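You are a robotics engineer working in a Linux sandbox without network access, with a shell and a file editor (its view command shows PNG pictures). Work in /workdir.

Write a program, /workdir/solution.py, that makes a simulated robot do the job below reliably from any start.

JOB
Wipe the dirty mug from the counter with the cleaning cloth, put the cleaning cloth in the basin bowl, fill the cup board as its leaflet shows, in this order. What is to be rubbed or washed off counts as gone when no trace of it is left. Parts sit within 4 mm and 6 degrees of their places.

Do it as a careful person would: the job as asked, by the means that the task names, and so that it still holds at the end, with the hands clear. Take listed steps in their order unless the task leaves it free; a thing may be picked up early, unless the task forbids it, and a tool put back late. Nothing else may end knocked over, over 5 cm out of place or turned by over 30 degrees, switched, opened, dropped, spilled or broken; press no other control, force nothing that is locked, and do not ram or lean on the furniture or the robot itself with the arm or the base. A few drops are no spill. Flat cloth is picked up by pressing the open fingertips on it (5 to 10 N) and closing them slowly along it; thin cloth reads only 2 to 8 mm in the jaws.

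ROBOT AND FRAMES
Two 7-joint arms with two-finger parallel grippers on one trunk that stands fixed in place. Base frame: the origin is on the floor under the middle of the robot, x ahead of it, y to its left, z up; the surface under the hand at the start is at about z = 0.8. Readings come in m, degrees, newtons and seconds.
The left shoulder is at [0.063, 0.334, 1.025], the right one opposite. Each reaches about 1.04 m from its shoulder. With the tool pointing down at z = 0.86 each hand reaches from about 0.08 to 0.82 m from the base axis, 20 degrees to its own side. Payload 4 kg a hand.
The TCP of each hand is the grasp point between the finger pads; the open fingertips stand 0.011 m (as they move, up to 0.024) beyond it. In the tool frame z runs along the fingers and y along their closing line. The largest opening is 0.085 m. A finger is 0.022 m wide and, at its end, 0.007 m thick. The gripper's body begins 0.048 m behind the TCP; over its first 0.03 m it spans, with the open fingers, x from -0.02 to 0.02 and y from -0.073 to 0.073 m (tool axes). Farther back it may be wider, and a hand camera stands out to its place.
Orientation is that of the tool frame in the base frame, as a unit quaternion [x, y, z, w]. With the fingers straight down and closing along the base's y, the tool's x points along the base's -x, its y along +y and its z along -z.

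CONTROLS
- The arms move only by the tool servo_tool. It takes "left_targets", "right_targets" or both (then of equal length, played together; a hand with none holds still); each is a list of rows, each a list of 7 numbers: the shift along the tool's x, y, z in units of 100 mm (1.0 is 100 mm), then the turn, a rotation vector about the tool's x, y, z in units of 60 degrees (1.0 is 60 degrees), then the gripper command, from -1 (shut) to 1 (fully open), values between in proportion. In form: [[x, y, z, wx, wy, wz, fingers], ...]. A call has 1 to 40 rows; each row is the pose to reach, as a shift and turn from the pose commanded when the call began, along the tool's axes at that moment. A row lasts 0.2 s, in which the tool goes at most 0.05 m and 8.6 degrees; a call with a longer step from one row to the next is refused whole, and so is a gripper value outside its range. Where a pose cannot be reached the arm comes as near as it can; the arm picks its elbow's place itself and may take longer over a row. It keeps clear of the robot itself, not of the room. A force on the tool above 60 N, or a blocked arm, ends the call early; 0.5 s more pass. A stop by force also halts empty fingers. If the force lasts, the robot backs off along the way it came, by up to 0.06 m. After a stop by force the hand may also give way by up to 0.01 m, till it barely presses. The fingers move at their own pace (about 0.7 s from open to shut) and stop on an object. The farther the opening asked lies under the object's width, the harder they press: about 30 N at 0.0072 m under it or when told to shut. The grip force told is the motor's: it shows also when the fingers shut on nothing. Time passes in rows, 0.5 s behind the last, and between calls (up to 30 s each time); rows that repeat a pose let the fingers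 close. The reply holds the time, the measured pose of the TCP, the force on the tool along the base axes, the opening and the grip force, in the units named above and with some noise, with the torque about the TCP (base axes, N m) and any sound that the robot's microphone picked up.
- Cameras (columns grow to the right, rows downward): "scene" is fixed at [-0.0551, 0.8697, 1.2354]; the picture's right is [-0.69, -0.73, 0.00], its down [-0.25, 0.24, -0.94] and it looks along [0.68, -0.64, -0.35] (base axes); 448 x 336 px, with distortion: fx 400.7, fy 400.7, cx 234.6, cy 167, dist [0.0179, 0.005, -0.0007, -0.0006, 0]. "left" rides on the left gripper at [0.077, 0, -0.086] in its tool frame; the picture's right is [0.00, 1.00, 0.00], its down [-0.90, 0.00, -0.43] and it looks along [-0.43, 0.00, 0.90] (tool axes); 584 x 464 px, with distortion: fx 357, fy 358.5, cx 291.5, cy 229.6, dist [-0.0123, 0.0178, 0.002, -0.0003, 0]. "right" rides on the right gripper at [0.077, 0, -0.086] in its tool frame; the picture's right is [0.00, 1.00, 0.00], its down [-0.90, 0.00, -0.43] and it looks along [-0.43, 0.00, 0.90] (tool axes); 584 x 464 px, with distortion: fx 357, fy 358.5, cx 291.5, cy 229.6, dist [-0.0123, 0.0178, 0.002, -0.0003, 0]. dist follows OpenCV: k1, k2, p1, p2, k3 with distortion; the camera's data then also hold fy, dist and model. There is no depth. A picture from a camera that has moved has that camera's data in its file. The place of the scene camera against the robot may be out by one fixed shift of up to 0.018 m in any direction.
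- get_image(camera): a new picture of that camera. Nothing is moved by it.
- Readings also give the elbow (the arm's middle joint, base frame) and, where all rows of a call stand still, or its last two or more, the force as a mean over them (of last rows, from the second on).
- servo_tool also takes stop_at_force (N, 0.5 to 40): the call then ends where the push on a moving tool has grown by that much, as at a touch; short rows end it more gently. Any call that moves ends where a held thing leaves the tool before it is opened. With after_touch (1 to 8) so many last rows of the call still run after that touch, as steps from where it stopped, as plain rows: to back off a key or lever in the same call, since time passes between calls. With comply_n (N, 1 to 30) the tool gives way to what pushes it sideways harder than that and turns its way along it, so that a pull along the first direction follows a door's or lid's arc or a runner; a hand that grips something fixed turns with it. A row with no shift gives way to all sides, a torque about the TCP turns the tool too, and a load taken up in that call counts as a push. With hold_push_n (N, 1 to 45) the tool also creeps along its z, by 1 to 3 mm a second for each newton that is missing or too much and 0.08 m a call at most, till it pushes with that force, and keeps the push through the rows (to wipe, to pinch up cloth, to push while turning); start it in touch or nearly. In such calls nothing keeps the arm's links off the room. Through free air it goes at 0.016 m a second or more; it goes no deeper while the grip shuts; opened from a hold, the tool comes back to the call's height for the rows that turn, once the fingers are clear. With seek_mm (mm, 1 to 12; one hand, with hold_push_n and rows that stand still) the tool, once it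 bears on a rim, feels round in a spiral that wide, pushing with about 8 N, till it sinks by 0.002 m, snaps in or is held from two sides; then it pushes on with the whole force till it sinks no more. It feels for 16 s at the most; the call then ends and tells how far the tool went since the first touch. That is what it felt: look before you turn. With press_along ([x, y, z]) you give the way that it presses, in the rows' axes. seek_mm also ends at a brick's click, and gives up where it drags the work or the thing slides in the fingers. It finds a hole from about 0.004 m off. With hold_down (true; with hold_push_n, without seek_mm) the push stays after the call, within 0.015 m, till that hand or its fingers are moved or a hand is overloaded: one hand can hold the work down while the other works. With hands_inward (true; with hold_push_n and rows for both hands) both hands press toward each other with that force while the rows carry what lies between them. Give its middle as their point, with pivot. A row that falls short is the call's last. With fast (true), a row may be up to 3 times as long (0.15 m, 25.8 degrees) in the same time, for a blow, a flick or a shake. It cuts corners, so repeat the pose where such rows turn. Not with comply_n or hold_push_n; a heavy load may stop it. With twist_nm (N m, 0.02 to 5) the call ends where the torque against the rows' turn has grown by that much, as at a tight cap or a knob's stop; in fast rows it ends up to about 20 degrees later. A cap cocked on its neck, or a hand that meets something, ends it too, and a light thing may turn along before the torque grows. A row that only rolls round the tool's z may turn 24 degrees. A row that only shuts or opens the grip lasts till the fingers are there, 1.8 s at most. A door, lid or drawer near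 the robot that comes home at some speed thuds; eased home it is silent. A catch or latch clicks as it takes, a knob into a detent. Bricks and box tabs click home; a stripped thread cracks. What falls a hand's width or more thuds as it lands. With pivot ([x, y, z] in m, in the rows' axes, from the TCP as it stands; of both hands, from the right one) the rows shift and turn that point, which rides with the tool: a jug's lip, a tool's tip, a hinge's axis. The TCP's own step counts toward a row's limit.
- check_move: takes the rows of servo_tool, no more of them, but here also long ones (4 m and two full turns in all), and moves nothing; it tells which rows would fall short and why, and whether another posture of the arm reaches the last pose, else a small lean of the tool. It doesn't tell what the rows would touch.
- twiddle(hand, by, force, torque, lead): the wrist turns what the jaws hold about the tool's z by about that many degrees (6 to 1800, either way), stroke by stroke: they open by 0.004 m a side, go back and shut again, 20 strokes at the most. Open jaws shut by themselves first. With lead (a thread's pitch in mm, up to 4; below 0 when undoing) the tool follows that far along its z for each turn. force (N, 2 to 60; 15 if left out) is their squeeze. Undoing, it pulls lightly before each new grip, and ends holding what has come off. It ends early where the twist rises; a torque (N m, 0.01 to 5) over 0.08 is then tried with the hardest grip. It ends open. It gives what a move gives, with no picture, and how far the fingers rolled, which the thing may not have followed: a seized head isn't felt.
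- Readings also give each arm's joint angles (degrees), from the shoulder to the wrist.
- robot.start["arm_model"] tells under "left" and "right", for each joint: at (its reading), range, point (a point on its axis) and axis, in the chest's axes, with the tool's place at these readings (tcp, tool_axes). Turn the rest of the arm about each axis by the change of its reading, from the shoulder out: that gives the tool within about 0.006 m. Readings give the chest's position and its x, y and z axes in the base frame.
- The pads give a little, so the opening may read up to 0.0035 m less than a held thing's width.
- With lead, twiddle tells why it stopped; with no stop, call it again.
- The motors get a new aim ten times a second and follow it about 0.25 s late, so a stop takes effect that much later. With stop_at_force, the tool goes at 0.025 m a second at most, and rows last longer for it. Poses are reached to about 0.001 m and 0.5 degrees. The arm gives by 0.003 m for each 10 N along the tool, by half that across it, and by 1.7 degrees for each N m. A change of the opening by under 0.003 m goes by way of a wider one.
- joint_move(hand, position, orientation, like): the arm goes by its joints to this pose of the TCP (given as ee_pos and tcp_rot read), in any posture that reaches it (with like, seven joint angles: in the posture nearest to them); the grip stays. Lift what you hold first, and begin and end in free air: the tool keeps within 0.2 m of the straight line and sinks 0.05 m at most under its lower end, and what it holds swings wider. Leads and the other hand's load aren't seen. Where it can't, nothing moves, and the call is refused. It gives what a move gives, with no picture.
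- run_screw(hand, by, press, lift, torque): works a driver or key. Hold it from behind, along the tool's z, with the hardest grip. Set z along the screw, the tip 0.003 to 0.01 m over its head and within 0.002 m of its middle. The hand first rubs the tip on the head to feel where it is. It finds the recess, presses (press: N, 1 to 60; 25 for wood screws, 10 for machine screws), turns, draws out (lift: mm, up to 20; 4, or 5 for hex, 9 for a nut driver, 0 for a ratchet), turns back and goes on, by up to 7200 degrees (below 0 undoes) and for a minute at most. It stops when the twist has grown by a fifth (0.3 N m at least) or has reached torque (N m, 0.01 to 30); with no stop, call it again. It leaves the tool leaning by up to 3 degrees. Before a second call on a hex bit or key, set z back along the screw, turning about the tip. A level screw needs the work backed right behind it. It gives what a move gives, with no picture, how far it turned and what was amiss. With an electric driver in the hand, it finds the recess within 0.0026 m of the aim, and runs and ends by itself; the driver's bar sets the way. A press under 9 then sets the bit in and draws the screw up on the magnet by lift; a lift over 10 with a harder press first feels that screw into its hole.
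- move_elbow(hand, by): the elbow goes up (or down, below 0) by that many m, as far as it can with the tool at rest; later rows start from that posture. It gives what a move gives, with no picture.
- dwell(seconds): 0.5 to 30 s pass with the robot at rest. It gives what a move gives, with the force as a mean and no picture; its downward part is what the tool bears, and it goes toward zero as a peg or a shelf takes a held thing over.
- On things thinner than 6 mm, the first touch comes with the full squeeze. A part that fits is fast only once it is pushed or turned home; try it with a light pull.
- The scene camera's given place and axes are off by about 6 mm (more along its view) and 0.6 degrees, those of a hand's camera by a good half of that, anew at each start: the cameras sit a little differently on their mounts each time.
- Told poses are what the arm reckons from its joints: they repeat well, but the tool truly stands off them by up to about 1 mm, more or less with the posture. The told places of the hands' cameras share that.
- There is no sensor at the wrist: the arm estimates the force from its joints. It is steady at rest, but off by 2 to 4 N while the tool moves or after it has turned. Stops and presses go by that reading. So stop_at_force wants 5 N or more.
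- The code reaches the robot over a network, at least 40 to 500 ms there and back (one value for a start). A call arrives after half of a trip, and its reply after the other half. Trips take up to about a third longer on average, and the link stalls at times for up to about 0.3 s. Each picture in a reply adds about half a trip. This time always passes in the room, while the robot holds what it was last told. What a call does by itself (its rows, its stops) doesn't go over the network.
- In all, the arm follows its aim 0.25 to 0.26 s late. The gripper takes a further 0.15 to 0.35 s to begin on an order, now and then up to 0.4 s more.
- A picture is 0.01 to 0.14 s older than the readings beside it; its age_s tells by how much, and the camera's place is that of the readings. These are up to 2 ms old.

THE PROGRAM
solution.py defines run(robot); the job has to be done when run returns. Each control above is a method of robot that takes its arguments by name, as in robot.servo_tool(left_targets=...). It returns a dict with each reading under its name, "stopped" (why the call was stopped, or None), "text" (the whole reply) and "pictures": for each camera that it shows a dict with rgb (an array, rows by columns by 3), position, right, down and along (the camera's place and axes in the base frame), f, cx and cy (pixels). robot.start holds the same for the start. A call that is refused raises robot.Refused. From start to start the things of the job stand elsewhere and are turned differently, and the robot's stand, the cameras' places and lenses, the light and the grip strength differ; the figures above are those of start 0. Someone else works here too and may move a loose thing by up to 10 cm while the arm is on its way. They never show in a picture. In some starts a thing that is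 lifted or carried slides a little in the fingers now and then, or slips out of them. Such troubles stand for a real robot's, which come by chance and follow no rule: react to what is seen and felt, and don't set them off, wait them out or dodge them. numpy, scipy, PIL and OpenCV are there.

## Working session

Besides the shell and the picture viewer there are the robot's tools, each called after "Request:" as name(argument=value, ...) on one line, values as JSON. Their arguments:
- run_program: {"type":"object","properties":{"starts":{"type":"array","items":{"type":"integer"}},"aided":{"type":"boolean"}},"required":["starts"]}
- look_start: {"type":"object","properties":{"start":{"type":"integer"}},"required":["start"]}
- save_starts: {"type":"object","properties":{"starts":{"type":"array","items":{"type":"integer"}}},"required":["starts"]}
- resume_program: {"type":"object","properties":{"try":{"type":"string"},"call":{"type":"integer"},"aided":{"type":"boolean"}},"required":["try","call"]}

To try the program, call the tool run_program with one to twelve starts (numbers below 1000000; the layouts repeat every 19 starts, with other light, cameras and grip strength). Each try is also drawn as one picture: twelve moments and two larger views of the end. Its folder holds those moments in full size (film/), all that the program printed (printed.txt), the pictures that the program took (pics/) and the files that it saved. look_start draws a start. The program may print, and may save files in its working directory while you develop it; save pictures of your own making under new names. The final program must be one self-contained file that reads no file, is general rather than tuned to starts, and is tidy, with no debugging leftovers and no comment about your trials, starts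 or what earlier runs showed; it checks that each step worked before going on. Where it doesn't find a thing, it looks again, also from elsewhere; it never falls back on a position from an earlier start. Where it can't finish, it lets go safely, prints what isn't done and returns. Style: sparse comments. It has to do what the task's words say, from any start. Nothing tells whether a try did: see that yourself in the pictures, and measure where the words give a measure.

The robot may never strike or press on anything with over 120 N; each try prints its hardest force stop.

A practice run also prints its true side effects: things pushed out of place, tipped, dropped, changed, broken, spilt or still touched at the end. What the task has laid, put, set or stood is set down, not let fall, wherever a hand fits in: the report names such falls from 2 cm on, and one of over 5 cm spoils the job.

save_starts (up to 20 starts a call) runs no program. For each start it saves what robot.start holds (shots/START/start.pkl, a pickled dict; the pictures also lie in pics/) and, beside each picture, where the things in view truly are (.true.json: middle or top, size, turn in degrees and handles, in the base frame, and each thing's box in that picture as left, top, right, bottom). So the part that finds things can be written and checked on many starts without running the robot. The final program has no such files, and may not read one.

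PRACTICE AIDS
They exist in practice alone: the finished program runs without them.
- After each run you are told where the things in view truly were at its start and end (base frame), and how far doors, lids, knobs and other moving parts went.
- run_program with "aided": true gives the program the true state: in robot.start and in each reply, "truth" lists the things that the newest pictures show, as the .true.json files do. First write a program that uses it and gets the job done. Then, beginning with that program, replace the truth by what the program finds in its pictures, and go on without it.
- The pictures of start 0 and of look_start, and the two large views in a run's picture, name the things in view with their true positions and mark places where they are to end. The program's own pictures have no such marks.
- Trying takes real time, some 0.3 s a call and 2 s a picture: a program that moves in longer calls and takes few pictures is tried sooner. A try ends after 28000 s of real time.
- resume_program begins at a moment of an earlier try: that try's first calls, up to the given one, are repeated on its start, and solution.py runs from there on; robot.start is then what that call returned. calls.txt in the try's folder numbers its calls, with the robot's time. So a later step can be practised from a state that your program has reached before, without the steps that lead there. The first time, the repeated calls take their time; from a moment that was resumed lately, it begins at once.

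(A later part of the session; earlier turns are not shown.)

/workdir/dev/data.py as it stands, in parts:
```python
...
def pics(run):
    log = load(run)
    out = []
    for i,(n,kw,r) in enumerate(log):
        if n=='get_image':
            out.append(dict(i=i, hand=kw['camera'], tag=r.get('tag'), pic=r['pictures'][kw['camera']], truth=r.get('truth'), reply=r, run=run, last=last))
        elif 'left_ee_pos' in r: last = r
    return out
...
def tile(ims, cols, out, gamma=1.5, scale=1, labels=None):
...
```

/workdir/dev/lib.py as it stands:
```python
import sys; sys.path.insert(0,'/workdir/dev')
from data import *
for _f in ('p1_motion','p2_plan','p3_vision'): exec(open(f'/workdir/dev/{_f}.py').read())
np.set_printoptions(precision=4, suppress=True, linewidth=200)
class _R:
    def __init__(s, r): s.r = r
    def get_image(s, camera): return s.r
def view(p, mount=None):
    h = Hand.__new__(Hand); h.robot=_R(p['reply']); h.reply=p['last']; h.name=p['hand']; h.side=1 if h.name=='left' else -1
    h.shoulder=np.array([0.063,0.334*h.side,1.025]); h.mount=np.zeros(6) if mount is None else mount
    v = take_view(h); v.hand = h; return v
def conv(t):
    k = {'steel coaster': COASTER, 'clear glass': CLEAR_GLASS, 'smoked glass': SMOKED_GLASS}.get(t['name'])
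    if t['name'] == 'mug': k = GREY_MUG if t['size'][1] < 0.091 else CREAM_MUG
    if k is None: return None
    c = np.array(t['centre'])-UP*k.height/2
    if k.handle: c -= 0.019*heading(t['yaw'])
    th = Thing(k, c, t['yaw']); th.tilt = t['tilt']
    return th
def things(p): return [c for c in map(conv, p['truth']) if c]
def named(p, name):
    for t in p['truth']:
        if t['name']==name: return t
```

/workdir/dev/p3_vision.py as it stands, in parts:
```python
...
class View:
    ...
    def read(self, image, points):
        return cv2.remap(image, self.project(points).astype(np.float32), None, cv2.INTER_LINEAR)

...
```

View /tmp/t.png

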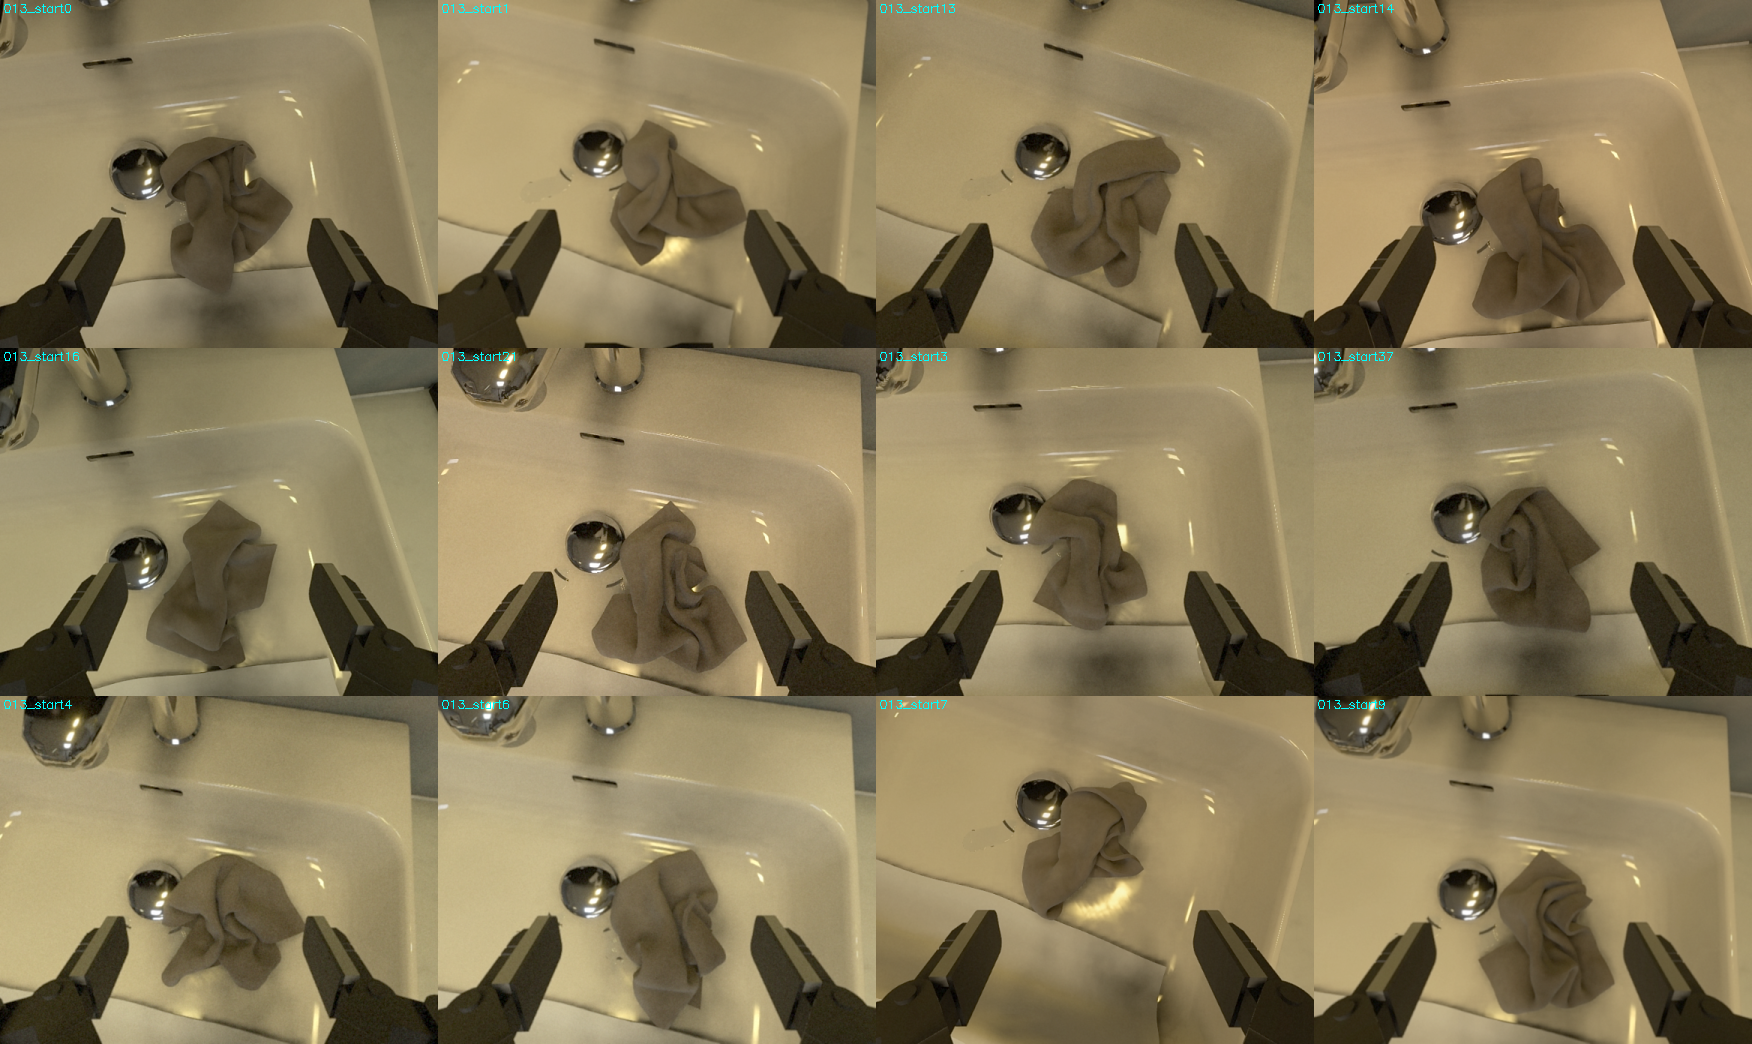

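```bash
cd /workdir; python3 dev/audit.py - 013_start4 013_start37 013_start14 013_start16 013_start6 013_start21 | cut -c1-200
```

```text
== 013_start4
grey mug     r yaw   77> -98 t 0 c-6.0 esterr [-4.   2.3] tilt0 0
coaster      l yaw   15>  30 t 8 c-0.0 esterr [1.  0.2] tilt0 0 | #134 seen [ 0.6 -0.8] true [35.4 50.3] z 0.8195 tilt 0
coaster      l yaw  -82> -82 t 0 c 0.0 esterr [1.7 0.6] tilt0 0 heldtilt 0 ev 4 | #149 seen [0.1 0.3] true [0.6 0.5] z 0.8135 tilt 0
coaster      l yaw  -30> -30 t 0 c-0.0 esterr [1.2 0.1] tilt0 0 heldtilt 0 ev 4 | #169 seen [35.5 49.8] true [36.4 50.3] z 0.8195 tilt 0
coaster      l yaw   -8>  -8 t 0 c-0.0 esterr [0.4 0.2] tilt0 0 heldtilt 1 ev 10 | #182 seen [ 0.1 -0.2] true [0.4 1.3] z 0.8135 tilt 0
coaster      l yaw  -38> -38 t 0 c-0.0 esterr [1.2 0.6] tilt0 0 heldtilt 1 ev 7 | #197 seen [-1.   0.9] true [-0.5  2.5] z 0.8135 tilt 0
cream mug    l yaw -106> -79 t 0 c 6.4 esterr [ 0.9 -0.1] tilt0 0 heldtilt 0 ev 4 | #212 seen [-2.   1.8] true [-0.4  2.4] z 0.8180 tilt 0
cream mug    l yaw  -79> -80 t 0 c 6.4 esterr [ 0.4 -0.6] tilt0 0 heldtilt 0 ev 4 | #225 seen [0.2 0.2] true [1.  0.4] z 0.8180 tilt 0
grey mug     r yaw  -37>  22 t 0 c 6.0 esterr [-5.1  2.7] tilt0 0
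grey mug     l yaw  -42>  78 t 0 c-6.0 esterr [-0.6  0.9] tilt0 0 heldtilt 1 ev 4 | #256 seen [-2.9  2.2] true [-3.1  2.3] z 0.8145 tilt 0
grey mug     l yaw  -94> -94 t 0 c 6.0 esterr [1.  0.2] tilt0 0 heldtilt 1 ev 9 | #269 seen [-0.2  1.5] true [-0.1  2.2] z 0.8145 tilt 0
smoked glass r yaw  -15> -15 t 0 c 4.5 esterr [-4.5  3.3] tilt0 0
smoked glass l yaw  -45> -45 t 0 c 4.5 esterr [0.4 0.8] tilt0 0 heldtilt 0 ev 2 | #298 seen [-1.2 -0.5] true [-0.6  0.3] z 0.8185 tilt 0
clear glass  r yaw  -38> -38 t 0 c 5.4 esterr [-2.3  4.6] tilt0 0
clear glass  l yaw  -45> -45 t 0 c 5.4 esterr [0.7 0. ] tilt0 0 heldtilt 0 ev 10 | #327 seen [-3.5 -0.3] true [-2.5  0.5] z 0.8185 tilt 0
clear glass  l yaw   -0>  -0 t 0 c-5.4 esterr [0.7 0.5] tilt0 0 heldtilt 0 ev 8 | #340 seen [3.2 1.1] true [1.5 1.5] z 0.8185 tilt 0
clear glass  l yaw   -0>  -0 t 0 c-5.4 esterr [3.2 1. ] tilt0 0 heldtilt 0 ev 7 | #353 seen [-3.3 -0.3] true [-1.5  1.5] z 0.8185 tilt 0
clear glass  l yaw   -0>  -0 t 0 c-5.4 esterr [-0.2  0.1] tilt0 0 heldtilt 0 ev 7 | #366 seen [2.7 2.1] true [0.5 1.5] z 0.8185 tilt 0
clear glass  l yaw   -0>  -0 t 0 c-5.4 esterr [3.7 2.3] tilt0 0 heldtilt 0 ev 7 | #379 seen [-5.8  0. ] true [-2.5  0.5] z 0.8185 tilt 0
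clear glass  l yaw   -0>  -0 t 0 c-5.4 esterr [-1.8  1.4] tilt0 0 heldtilt 0 ev 8 | #392 seen [ 3.6 -0.3] true [3.5 0.5] z 0.8185 tilt 0
clear glass  l yaw   -0>  -0 t 0 c-5.4 esterr [1.8 1.2] tilt0 0 heldtilt 0 ev 7 | #415 seen [-0.7 -0.5] true [0.5 0.5] z 0.8185 tilt 0
cream mug    recheck | #417 seen [-0.1 -0.4] true [1.  0.4] z 0.8180 tilt 0
grey mug     recheck | #419 seen [0.2 1.8] true [-0.1  2.2] z 0.8145 tilt 0
smoked glass recheck | #421 seen [-1.5 -0.6] true [-0.6  0.3] z 0.8185 tilt 0
== 013_start37
grey mug     r yaw   74>  12 t 0 c 6.0 esterr [-1.  -4.7] tilt0 0
coaster      l yaw    0>   0 t 0 c-0.0 esterr [-0.4  0.6] tilt0 0 heldtilt 0 ev 22 | #132 seen [ 0.7 -0.1] true [-0.2  0.1] z 0.8135 tilt 0
coaster      l yaw   45> -30 t 0 c 0.0 esterr [-0.5 -0.5] tilt0 0 heldtilt 1 ev 10 | #149 seen [ 0.4 -0.3] true [ 0.2 -0.9] z 0.8135 tilt 0
coaster      l yaw  -38> -38 t 0 c-0.0 esterr [-0.1  0.7] tilt0 0 heldtilt 0 ev 5 | #166 seen [-0.4 -0.2] true [-0.2  0.5] z 0.8135 tilt 0
coaster      l yaw  -45> -45 t 0 c-0.0 esterr [-0.1  1.3] tilt0 0
coaster      l yaw  -45> -45 t 0 c-0.0 esterr [2.  2.4] tilt0 0 heldtilt 1 ev 8 | #199 seen [0.5 0.5] true [1.2 0.5] z 0.8135 tilt 0
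cream mug    l yaw  -49>  46 t 0 c-6.4 esterr [-2.3  0.5] tilt0 0 heldtilt 0 ev 19 | #214 seen [-1.8  1. ] true [-1.1  1.1] z 0.8180 tilt 0
grey mug     l yaw  -93>  90 t 0 c-6.0 esterr [-0.   1.6] tilt0 0 heldtilt 1 ev 10 | #230 seen [-2.4  0.6] true [-1.8  1.1] z 0.8185 tilt 0
grey mug     l yaw   52>  53 t 0 c-6.0 esterr [-1.  0.] tilt0 0 heldtilt 1 ev 9 | #243 seen [-1.1  0.4] true [-0.5  1.1] z 0.8185 tilt 0
smoked glass l yaw  -38> -38 t20 c-4.5 esterr [-0.4  1.8] tilt0 0 heldtilt 1 ev 6 | #258 seen [-0.4  1.2] true [-0.2  0.5] z 0.8185 tilt 0
clear glass  l yaw  -38> -38 t14 c-5.4 esterr [0.  1.2] tilt0 0 heldtilt 1 ev 6 | #273 seen [-0.9  1. ] true [-0.8  1.5] z 0.8185 tilt 0
cream mug    recheck | #275 seen [-1.9  1.9] true [-1.1  1.1] z 0.8180 tilt 0
grey mug     recheck | #277 seen [-0.5  1. ] true [-0.5  1.1] z 0.8185 tilt 0
smoked glass recheck | #279 seen [-0.2  1.1] true [-0.2  0.5] z 0.8185 tilt 0
== 013_start14
grey mug     r yaw   53> -75 t 0 c-6.0 esterr [-1.1 -0. ] tilt0 0
coaster      l yaw   75>  75 t 0 c-0.0 esterr [-2.3 -0.7] tilt0 0 heldtilt 0 ev 17 | #140 seen [ 0.5 -0.7] true [ 0.7 -0.3] z 0.8135 tilt 0
coaster      l yaw   90>  90 t 0 c-0.0 esterr [-2.1 -0.1] tilt0 0 heldtilt 0 ev 21 | #155 seen [0.2 0.5] true [-1.6  0.8] z 0.8135 tilt 0
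coaster      l yaw  -22> -22 t 0 c-0.0 esterr [-1.8  0.6] tilt0 0 heldtilt 0 ev 12 | #170 seen [-1.  -0.5] true [-1.4  0.4] z 0.8135 tilt 0
coaster      l yaw  -38> -38 t 0 c 0.0 esterr [-1.5  1.6] tilt0 0 heldtilt 0 ev 10 | #185 seen [-0.5 -0.4] true [-1.7 -1.5] z 0.8135 tilt 0
cream mug    l yaw -114> -65 t 0 c 6.4 esterr [-2.   0.8] tilt0 0 heldtilt 0 ev 9 | #200 seen [-2.1  0.1] true [-2.6  1.8] z 0.8180 tilt 0
grey mug     l yaw -105> 107 t 8 c-6.0 esterr [0.  2.3] tilt0 0 heldtilt 1 ev 11 | #216 seen [-1.4  0.4] true [-2.   0.7] z 0.8185 tilt 0
smoked glass l yaw  -75> -75 t20 c 4.5 esterr [-1.2  0.6] tilt0 0 heldtilt 1 ev 15 | #231 seen [-2.1  1.1] true [-2.4  0.4] z 0.8185 tilt 0
smoked glass l yaw   -0>  -0 t 0 c-4.5 esterr [-1.7  0.2] tilt0 0 heldtilt 0 ev 13 | #244 seen [-1.2  0.4] true [-1.4 -0.6] z 0.8185 tilt 0
clear glass  l yaw  -52> -52 t20 c-5.4 esterr [-0.9  0.8] tilt0 0 heldtilt 1 ev 8 | #259 seen [-3.8 -0.9] true [-2.7  0.5] z 0.8185 tilt 0
clear glass  l yaw   15>  15 t 0 c-5.4 esterr [-4.3 -0.9] tilt0 0 heldtilt 0 ev 9 | #272 seen [-3.  -1.7] true [-1.7  1.5] z 0.8185 tilt 0
clear glass  l yaw   15>  15 t 0 c-5.4 esterr [-4.3 -2.5] tilt0 0 heldtilt 0 ev 10 | #285 seen [3.1 2.9] true [1.3 2.5] z 0.8185 tilt 0
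clear glass  l yaw   15>  15 t 0 c-5.4 esterr [-1.3  1.1] tilt0 0 heldtilt 0 ev 9 | #298 seen [-3.1 -2.3] true [-1.7  0.5] z 0.8185 tilt 0
clear glass  l yaw   15>  15 t 0 c-5.4 esterr [-4.2 -2.3] tilt0 0 heldtilt 0 ev 10 | #311 seen [1.9 2.4] true [1.3 2.5] z 0.8185 tilt 0
cream mug    recheck | #313 seen [-1.8 -1.2] true [-2.6  1.8] z 0.8180 tilt 0
grey mug     recheck | #315 seen [-1.7  0.1] true [-2.   0.7] z 0.8185 tilt 0
smoked glass recheck | #317 seen [-1.2  0.1] true [-1.4 -0.6] z 0.8185 tilt 0
== 013_start16
grey mug     r yaw  -28> -75 t 0 c-6.0 esterr [ 1.1 -0.1] tilt0 0
coaster      l yaw   38>  38 t 8 c-0.0 esterr [-0.1 -1.1] tilt0 0 heldtilt 0 ev 13 | #131 seen [ 0.3 -1.8] true [ 0.4 -1.6] z 0.8135 tilt 0
coaster      l yaw   45>  45 t 8 c-0.0 esterr [-0.6 -1.1] tilt0 0 heldtilt 1 ev 11 | #146 seen [1.5 0.7] true [1.8 0.4] z 0.8135 tilt 0
coaster      l yaw  -15> -15 t 0 c-0.0 esterr [-0.3 -1.4] tilt0 0 heldtilt 0 ev 13 | #161 seen [-0.1 -0.2] true [0.4 0.8] z 0.8135 tilt 0
coaster      l yaw  -30> -30 t 0 c-0.0 esterr [-0.6 -1.3] tilt0 0 heldtilt 0 ev 10 | #176 seen [ 0.4 -0.1] true [ 1.8 -0.2] z 0.8135 tilt 0
cream mug    l yaw  -89> -76 t 0 c 6.4 esterr [-0.  -1.8] tilt0 0 heldtilt 0 ev 11 | #191 seen [ 1.4 -2.3] true [ 1.2 -1.7] z 0.8180 tilt 0
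cream mug    l yaw   94>  96 t 0 c-6.4 esterr [ 0.2 -2.6] tilt0 0 heldtilt 1 ev 11 | #204 seen [-0.4 -2.3] true [-0.5 -1.7] z 0.8180 tilt 0
cream mug    l yaw   94>  96 t 0 c-6.4 esterr [ 0.8 -2.5] tilt0 0 heldtilt 0 ev 12 | #217 seen [ 0.2 -0. ] true [0.8 0.3] z 0.8180 tilt 0
grey mug     r yaw   28> -60 t 0 c 6.0 esterr [0.8 0.8] tilt0 0
grey mug     l yaw  -38> -91 t 0 c 6.0 esterr [ 0.6 -1.2] tilt0 0 heldtilt 1 ev 9 | #246 seen [-1.3 -1.2] true [-0.6 -0.7] z 0.8185 tilt 0
smoked glass l yaw  -68> -68 t27 c 4.5 esterr [ 0.  -0.5] tilt0 0 heldtilt 1 ev 15 | #261 seen [-2.2  1.6] true [-1.6  0.8] z 0.8185 tilt 0
smoked glass l yaw    0>   0 t 0 c 4.5 esterr [-0.2 -0.7] tilt0 0 heldtilt 0 ev 8 | #274 seen [-0.3 -1.5] true [ 0.4 -1.2] z 0.8185 tilt 0
clear glass  r yaw  -15> -15 t 0 c 5.4 esterr [ 1.1 -0.8] tilt0 0
clear glass  l yaw  -45> -45 t 0 c 5.4 esterr [-0.6 -0.1] tilt0 0 heldtilt 0 ev 10 | #303 seen [ 0.2 -2.4] true [ 0.8 -2.2] z 0.8185 tilt 0
clear glass  l yaw   15>  15 t 0 c-5.4 esterr [-0.1 -0.9] tilt0 0 heldtilt 0 ev 9 | #316 seen [-1.1 -0.9] true [-0.2 -0.2] z 0.8185 tilt 0
cream mug    recheck | #318 seen [ 0.2 -0.7] true [0.8 0.3] z 0.8180 tilt 0
grey mug     recheck | #320 seen [-1.2 -1.1] true [-0.6 -0.7] z 0.8185 tilt 0
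smoked glass recheck | #322 seen [-0.2 -1.6] true [ 0.4 -1.2] z 0.8185 tilt 0
== 013_start6
grey mug     r yaw  -25>  58 t 0 c 6.0 esterr [1.4 0.7] tilt0 0
coaster      l yaw  -22>  30 t 8 c-0.0 esterr [-1.1 -0.3] tilt0 0 heldtilt 1 ev 16 | #124 seen [ 0.9 -0.4] true [ 0.2 -0.2] z 0.8135 tilt 0
coaster      l yaw  -60> -60 t 0 c 0.0 esterr [ 0.4 -2. ] tilt0 0 heldtilt 0 ev 10 | #139 seen [-0.1 -0.1] true [-0.8 -0.6] z 0.8135 tilt 0
coaster      l yaw  -22> -22 t 0 c-0.0 esterr [-1.1 -1.5] tilt0 0 heldtilt 0 ev 4 | #154 seen [-1.3 -0.7] true [-1.4 -0.3] z 0.8135 tilt 0
coaster      l yaw  -45> -45 t 0 c-0.0 esterr [-0.3 -1.1] tilt0 0 heldtilt 0 ev 4 | #169 seen [ 0.4 -0.1] true [ 0.6 -0.7] z 0.8135 tilt 0
cream mug    l yaw  -40>  60 t 0 c-6.4 esterr [-1.6 -0.6] tilt0 0 heldtilt 0 ev 19 | #184 seen [-1.4 -1.7] true [-1.1 -1.1] z 0.8180 tilt 0
cream mug    l yaw   58>  60 t 0 c-6.4 esterr [ 0.1 -2.4] tilt0 0 heldtilt 0 ev 19 | #197 seen [-0.9 -1.7] true [-0.8 -1.1] z 0.8180 tilt 0
grey mug     r yaw    9>  68 t 0 c 6.0 esterr [-0.7  0.9] tilt0 0
grey mug     l yaw  -51>  82 t 0 c-6.0 esterr [-1.3  0. ] tilt0 0 heldtilt 1 ev 16 | #226 seen [-0.8 -1.1] true [-0.3 -0.1] z 0.8185 tilt 0
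smoked glass r yaw   -8>  -8 t 0 c-4.5 esterr [1.1 1.5] tilt0 0
smoked glass l yaw  -52> -52 t 0 c 4.5 esterr [-0.7 -0.6] tilt0 0 heldtilt 1 ev 15 | #255 seen [-1.2 -1.1] true [-1.4 -1.3] z 0.8185 tilt 0
clear glass  r yaw  -22> -22 t 0 c 5.4 esterr [0.6 1. ] tilt0 0
clear glass  l yaw  -52> -52 t 0 c 5.4 esterr [-0.5 -1. ] tilt0 0 heldtilt 0 ev 12 | #284 seen [ 2.5 -1.4] true [ 0.6 -1.7] z 0.8185 tilt 0
clear glass  l yaw    0>   0 t 0 c-5.4 esterr [ 1.8 -1.2] tilt0 0 heldtilt 0 ev 7 | #297 seen [2.8 1.5] true [-0.4  0.3] z 0.8185 tilt 0
clear glass  l yaw    0>   0 t 0 c-5.4 esterr [ 3.3 -0.3] tilt0 0 heldtilt 0 ev 7 | #310 seen [-2.8 -0.8] true [-2.4 -0.7] z 0.8185 tilt 0
cream mug    recheck | #312 seen [-0.9 -1.8] true [-0.8 -1.1] z 0.8180 tilt 0
grey mug     recheck | #314 seen [-0.3 -0.4] true [-0.3 -0.1] z 0.8185 tilt 0
smoked glass recheck | #316 seen [-1.4 -1. ] true [-1.4 -1.3] z 0.8185 tilt 0
== 013_start21
grey mug     r yaw  -43>  95 t 0 c 6.0 esterr [0.6 2.3] tilt0 0
grey mug     r yaw   17>  12 t 0 c 6.0 esterr [-2.9  1.8] tilt0 0
grey mug     r yaw   17>  12 t 0 c 6.0 esterr [-3.4  1.8] tilt0 0
grey mug     r yaw   16>  12 t 0 c 6.0 esterr [-2.7 -0.4] tilt0 0
grey mug     r yaw   24>  20 t 0 c 6.0 esterr [-2.9 -0.1] tilt0 0
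grey mug     r yaw   32>  22 t 0 c 6.0 esterr [-3.3 -0.1] tilt0 0
grey mug     r yaw   28>  22 t 0 c 6.0 esterr [-2.8 -0. ] tilt0 0
coaster      l yaw    8>  38 t 0 c-0.0 esterr [1.4 1.1] tilt0 0 heldtilt 0 ev 11 | #269 seen [ 1.2 -0.6] true [1.6 0.3] z 0.8135 tilt 0
coaster      l yaw  -45> -45 t 0 c 0.0 esterr [1.  0.9] tilt0 0 heldtilt 0 ev 12 | #286 seen [ 0. -0.] true [0.6 0.5] z 0.8135 tilt 0
coaster      l yaw  -38> -38 t 0 c-0.0 esterr [1.2 0.8] tilt0 0 heldtilt 0 ev 5 | #301 seen [ 0.5 -0.6] true [1.4 0.3] z 0.8135 tilt 0
coaster      l yaw  -45> -45 t 0 c-0.0 esterr [1.7 0.6] tilt0 0 heldtilt 0 ev 9 | #316 seen [0.2 0.9] true [0.5 1.5] z 0.8135 tilt 0
cream mug    l yaw  -10> -86 t 0 c 6.4 esterr [1.7 1.1] tilt0 0 heldtilt 1 ev 6 | #331 seen [-1.  1.] true [-0.   2.4] z 0.8180 tilt 0
grey mug     r yaw   28> -52 t 0 c 6.0 esterr [-2.3 -0.4] tilt0 0
grey mug     l yaw  -40>-102 t 0 c 6.0 esterr [2.4 1.1] tilt0 0 heldtilt 1 ev 7 | #360 seen [0.6 2.2] true [0.9 3.3] z 0.8185 tilt 0
grey mug     l yaw  -58> -56 t 0 c 6.0 esterr [0.9 0.7] tilt0 0 heldtilt 0 ev 16 | #373 seen [ 0.8 -0.1] true [1.9 1.3] z 0.8185 tilt 0
smoked glass l yaw  -68> -68 t27 c 4.5 esterr [1.4 1.1] tilt0 0 heldtilt 1 ev 15 | #388 seen [-1.7  0.7] true [-1.6  2.3] z 0.8185 tilt 0
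clear glass  r yaw  -22> -22 t 0 c 5.4 esterr [-1.2  3.4] tilt0 0
clear glass  l yaw  -52> -52 t 0 c 5.4 esterr [0.9 1.6] tilt0 0 heldtilt 0 ev 10 | #417 seen [ 0.5 -0.7] true [1.5 0.5] z 0.8185 tilt 0
cream mug    recheck | #419 seen [-0.6  0.8] true [-0.   2.4] z 0.8180 tilt 0
grey mug     recheck | #421 seen [1.1 0.3] true [1.9 1.3] z 0.8185 tilt 0
smoked glass recheck | #423 seen [-2.2  1.4] true [-1.6  2.3] z 0.8185 tilt 0
```

```bash
cd /workdir; grep -n -B22 -A42 "coaster slipped" runs/013_start4/printed.txt | cut -c1-190
```

```text
150-DBG see board Board(at=array([0.7214, 0.2701, 0.82  ]), yaw=-86.82115516560884) 40.030682844951514
151-#103 t311.2 l [0.6655, 0.2665, 0.8638] F [-1.6, 3.0, 1.4] gap 0.056 0.1 q [3, 50, -7, 64, 6, 67, -13] travel  
152-#104 t313.7 l [0.666, 0.2663, 0.8341] F [3.5, -0.2, 0.4] gap 0.056 0.5 q [3, 52, -7, 66, 6, 63, -13] make_room_for_handles  
153-#105 t315.3 l [0.6662, 0.2667, 0.8361] F [1.6, -0.2, 3.5] gap 0.0445 28.0 q [3, 52, -7, 66, 6, 63, -13] make_room_for_handles  
154-#106 t318.2 l [0.6458, 0.3018, 0.8362] F [0.2, -0.4, 5.7] gap 0.0445 28.8 q [-1, 49, -7, 72, 6, 59, -10] make_room_for_handles  
155-#107 t320.3 l [0.6458, 0.3018, 0.8361] F [-0.7, 0.2, 0.9] gap 0.056 0.0 q [-1, 49, -7, 72, 6, 59, -10] make_room_for_handles  
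156-#108 t321.2 l [0.6445, 0.3025, 0.8732] F [-2.9, 0.7, -0.5] gap 0.056 0.0 q [-1, 46, -7, 70, 6, 64, -10] make_room_for_handles  
157-#109 t323.4 l [0.655, 0.306, 1.0447] F [-2.1, 1.3, 0.5] gap 0.0853 0.1 q [-4, 28, -9, 74, 5, 61, -3] travel  
158-#110 pic left place_on_board/make_room_for_handles/see_board
159-DBG see board Board(at=array([0.7019, 0.3052, 0.82  ]), yaw=-86.81657717678709) 112.07728948049248
160-DBG slide [0. 0. 0.] [0.051491166125723256, 0.010275199514955598]
161-#111 t328.0 l [0.3791, 0.3561, 0.8815] F [-3.7, -1.0, -0.2] gap 0.0853 0.1 q [36, 14, 29, 132, 20, 30, -86] travel  
162-#112 pic left place_on_board/locate
163-DBG locate coaster [0.402  0.3972 0.8   ] 0.4177494132518768 0.17
164-DBG carry coaster left 0.87543791465475 [ 0.3878  0.4395  0.8348 15.      8.     -0.    ] [ 0.7598  0.2793  0.8458 30.      8.     -0.    ] 0.04500000000000004
165-#113 t332.3 l [0.3876, 0.4396, 0.8603] F [-0.7, 0.2, 1.1] gap 0.0305 0.0 q [-23, 18, -5, 128, 2, 26, 2] travel  
166-#114 pic left place_on_board/carry/check_unmoved
167-DBG   prepinch 0.0003918969156101686 0.4252090835571289
168-#115 t335.5 l [0.387, 0.4396, 0.8341] F [-0.6, 0.0, 0.0] gap 0.0305 0.1 q [-22, 21, -4, 130, 3, 20, 1] carry  
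169-#116 t337.1 l [0.387, 0.4396, 0.8342] F [-0.4, 0.1, -0.5] gap 0.0032 24.4 q [-22, 21, -4, 130, 3, 20, 1] carry  
170-#117 t338.7 l [0.3881, 0.4395, 0.88] F [-1.5, -1.3, -1.1] gap 0.0032 24.8 q [-23, 15, -5, 127, 2, 31, 2] carry  
171-#118 t343.1 l [0.7588, 0.2783, 0.8792] F [-1.6, 0.4, -2.0] gap 0.0 21.3 q [8, 58, 4, 43, 2, 73, -36] carry STOP stopped in row 17 (left hand): the held thing left the tool; the commanded
172:Trouble: the coaster slipped from the fingers
173-#119 t344.1 r [0.4502, -0.5795, 1.1195] F [-1.9, 0.0, -1.1] gap 0.0853 0.1 q [-36, 10, -1, 84, -4, 72, 16] back_off  
174-#120 t345.4 r [0.4398, -0.576, 1.158] F [-1.7, -0.2, -0.2] gap 0.0853 0.0 q [-36, 8, -1, 79, -4, 78, 16] back_off  
175-#121 t346.4 r [0.4403, -0.5756, 1.158] F [-1.7, -0.4, -0.3] gap 0.0853 0.0 q [-36, 8, -1, 79, -4, 78, 16] back_off  
176-#122 t347.3 r [0.4501, -0.5798, 1.1197] F [-0.7, -0.4, 0.1] gap 0.0853 0.0 q [-36, 10, -1, 84, -4, 72, 16] back_off  
177-#123 t348.7 r [0.4501, -0.58, 1.1195] F [-1.3, 0.9, 0.7] gap 0.0853 0.0 q [-40, 10, -6, 84, -3, 72, 15] back_off  
178-#124 t350.2 l [0.7587, 0.2786, 0.8795] F [-2.4, -0.1, -1.1] gap 0.0147 0.2 q [8, 58, 4, 43, 2, 73, -36] back_off  
179-#125 t351.6 l [0.7542, 0.2757, 0.9191] F [-1.3, 0.0, -0.9] gap 0.0147 0.0 q [8, 56, 4, 40, 2, 78, -36] back_off  
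180-#126 t352.8 l [0.754, 0.2754, 1.0001] F [-2.6, -0.4, 1.2] gap 0.0147 0.1 q [7, 56, 4, 24, 2, 93, -35] back_off  
181-#127 t356.4 l [0.451, 0.5799, 1.1205] F [-2.1, -0.1, -1.0] gap 0.0147 0.1 q [-30, 10, 7, 84, -6, 72, 17] back_off  
182-#128 t358.8 l [0.45, 0.5791, 1.1203] F [-3.3, -1.2, -0.4] gap 0.0147 0.1 q [-42, 10, -9, 84, -2, 72, 14] back_off  
183-#129 t362.8 l [0.7371, 0.2464, 0.8952] F [-2.5, -0.2, 0.7] gap 0.0853 0.0 q [0, 46, -14, 68, 14, 48, -8] travel  
184-#130 pic left place_on_board/locate
185-DBG locate coaster [0.6832 0.2835 0.814 ] 0.35457536578178406 0.17
186-#131 t365.9 l [0.7364, 0.2471, 1.0255] F [-2.3, 0.6, -1.0] gap 0.0853 0.1 q [0, 42, -17, 54, 13, 68, -6] travel  
187-#132 pic left place_on_board/locate
188-DBG locate coaster [0.7837 0.2404 0.814 ] 0.49440265536308287 0.3
189-#133 t369.1 l [0.7375, 0.2469, 0.8947] F [-3.2, 0.5, 0.7] gap 0.0853 0.0 q [0, 47, -15, 68, 14, 48, -9] travel  
190-#134 pic left place_on_board/locate
191-DBG locate coaster [0.7835 0.2407 0.814 ] 0.3952241027355194 0.17
192-DBG see board Board(at=array([0.7003, 0.3045, 0.82  ]), yaw=-86.80963010333248) 23.12669693866977
193-DBG RESULT coaster [ 0.5719 -0.7839  0.    ] 101.57897883936744 None
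194-#135 t373.6 l [0.3798, 0.3101, 0.8813] F [-3.4, -1.3, -1.0] gap 0.0853 0.1 q [-58, 24, -57, 130, 8, 29, 59] travel  
195-#136 pic left place_on_board/locate
196-DBG locate coaster [0.4037 0.2706 0.8   ] 0.4894536817073822 0.17
197-DBG carry coaster left 0.5853347138769961 [  0.3596   0.2648   0.8335 -82.5      0.       0.    ] [  0.7313   0.3705   0.8445 -82.5      0.       0.    ] 0.04500000000000004
198-#137 t377.1 l [0.3596, 0.2649, 0.8593] F [-2.4, -1.4, -1.0] gap 0.0295 0.0 q [-24, 25, -47, 126, 29, 40, 40] travel  
199-#138 pic left place_on_board/carry/check_unmoved
200-DBG   prepinch 0.0013079259817166257 0.41293848395347593
201-#139 t380.3 l [0.3599, 0.2647, 0.8331] F [-0.1, 0.1, 0.4] gap 0.0295 0.2 q [-20, 28, -42, 128, 33, 35, 35] carry  
202-#140 t381.9 l [0.3599, 0.2648, 0.8333] F [0.1, 0.4, 0.4] gap 0.0035 24.8 q [-20, 28, -42, 128, 33, 35, 35] carry  
203-#141 t383.4 l [0.3594, 0.2649, 0.8782] F [0.9, -0.3, -0.5] gap 0.0035 25.2 q [-28, 23, -51, 125, 26, 44, 42] carry  
204-#142 t387.5 l [0.7314, 0.3705, 0.8783] F [0.9, 0.1, 1.2] gap 0.0035 24.6 q [-14, 64, -39, 39, 34, 85, 73] carry  
205-#143 pic left place_on_board/carry
206-DBG   held board 3.8604633747483614
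207-#144 t390.6 l [0.7309, 0.3705, 0.852] F [-0.2, 0.7, -1.1] gap 0.0035 24.9 q [-14, 65, -38, 41, 34, 81, 72] set_down  
208-#145 t392.6 l [0.7325, 0.3699, 0.8468] F [2.2, -1.0, 4.0] gap 0.0035 24.8 q [-14, 65, -38, 42, 35, 80, 72] set_down  
209-#146 t394.4 l [0.7325, 0.3699, 0.8466] F [0.3, -0.4, 0.8] gap 0.024 0.1 q [-14, 65, -38, 42, 34, 80, 72] set_down  
210-#147 t395.8 l [0.7309, 0.3706, 0.8896] F [-1.2, 0.2, -0.8] gap 0.024 0.0 q [-14, 63, -38, 38, 34, 85, 74] set_down  
211-#148 t399.4 l [0.7287, 0.3742, 0.8954] F [-0.9, 0.5, -0.1] gap 0.0853 0.1 q [-15, 46, -22, 71, 22, 48, -14] travel  
212-#149 pic left place_on_board/locate
213-DBG locate coaster [0.7767 0.3765 0.814 ] 0.5235439622402192 0.17
214-DBG see board Board(at=array([0.7016, 0.3043, 0.82  ]), yaw=-86.78647132421952) 26.105673648864034
```

```bash
cd /workdir; cat > /tmp/a.py <<'E'
exec(open('/workdir/dev/lib.py').read())
P={p['i']:p for p in pics('013_start4')}
ids=[112,130,132,149,169,197]
tile([P[i]['pic']['rgb'] for i in ids],3,'/tmp/t.png',labels=ids)
ids=[327,340,353,366,379,392]
tile([P[i]['pic']['rgb'][100:400,140:440] for i in ids],3,'/tmp/t2.png',labels=ids,scale=2)
E
python3 /tmp/a.py; sed -n '214,262p' runs/013_start4/printed.txt | grep -E "DBG|Trouble" | cut -c1-200
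```

```text
DBG see board Board(at=array([0.7016, 0.3043, 0.82  ]), yaw=-86.78647132421952) 26.105673648864034
DBG RESULT coaster [0.0832 0.3425 0.    ] 86.78647132421952 None
DBG locate coaster [0.4012 0.1561 0.8   ] 0.49019632577896116 0.17
DBG carry coaster left 0.005492204158877912 [  0.4234   0.1947   0.8335 -30.       0.      -0.    ] [  0.6717   0.2723   0.8445 -30.       0.      -0.    ] 0.04500000000000004
DBG   prepinch 0.0008009186690446015 0.40187919974327085
DBG   held board 3.6758534572404464
DBG locate coaster [0.6498 0.2329 0.814 ] 0.35169888377189634 0.17
DBG locate coaster [0.6479 0.2331 0.814 ] 0.4261020803451538 0.3
DBG locate coaster [0.684  0.2851 0.814 ] 0.3661361336708069 0.17
DBG locate coaster [0.6844 0.2842 0.82  ] 0.394119598865509 0.17
DBG see board Board(at=array([0.701, 0.305, 0.82 ]), yaw=-86.78082896287239) 30.68959313977044
DBG RESULT coaster [35.5236 49.7974  6.    ] 86.6520767921997 None
DBG carry coaster left 0.007534181516995919 [ 0.6903  0.3283  0.8505 -7.6288  0.     -0.    ] [ 0.6547  0.2785  0.8445 -7.6288  0.     -0.    ] 0.028000000000000025
DBG   prepinch 0.00033410684352451627 0.37538222312927244
DBG   held board 10.366942282116506
DBG locate coaster [0.648  0.2348 0.814 ] 0.5157965207099915 0.17
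```

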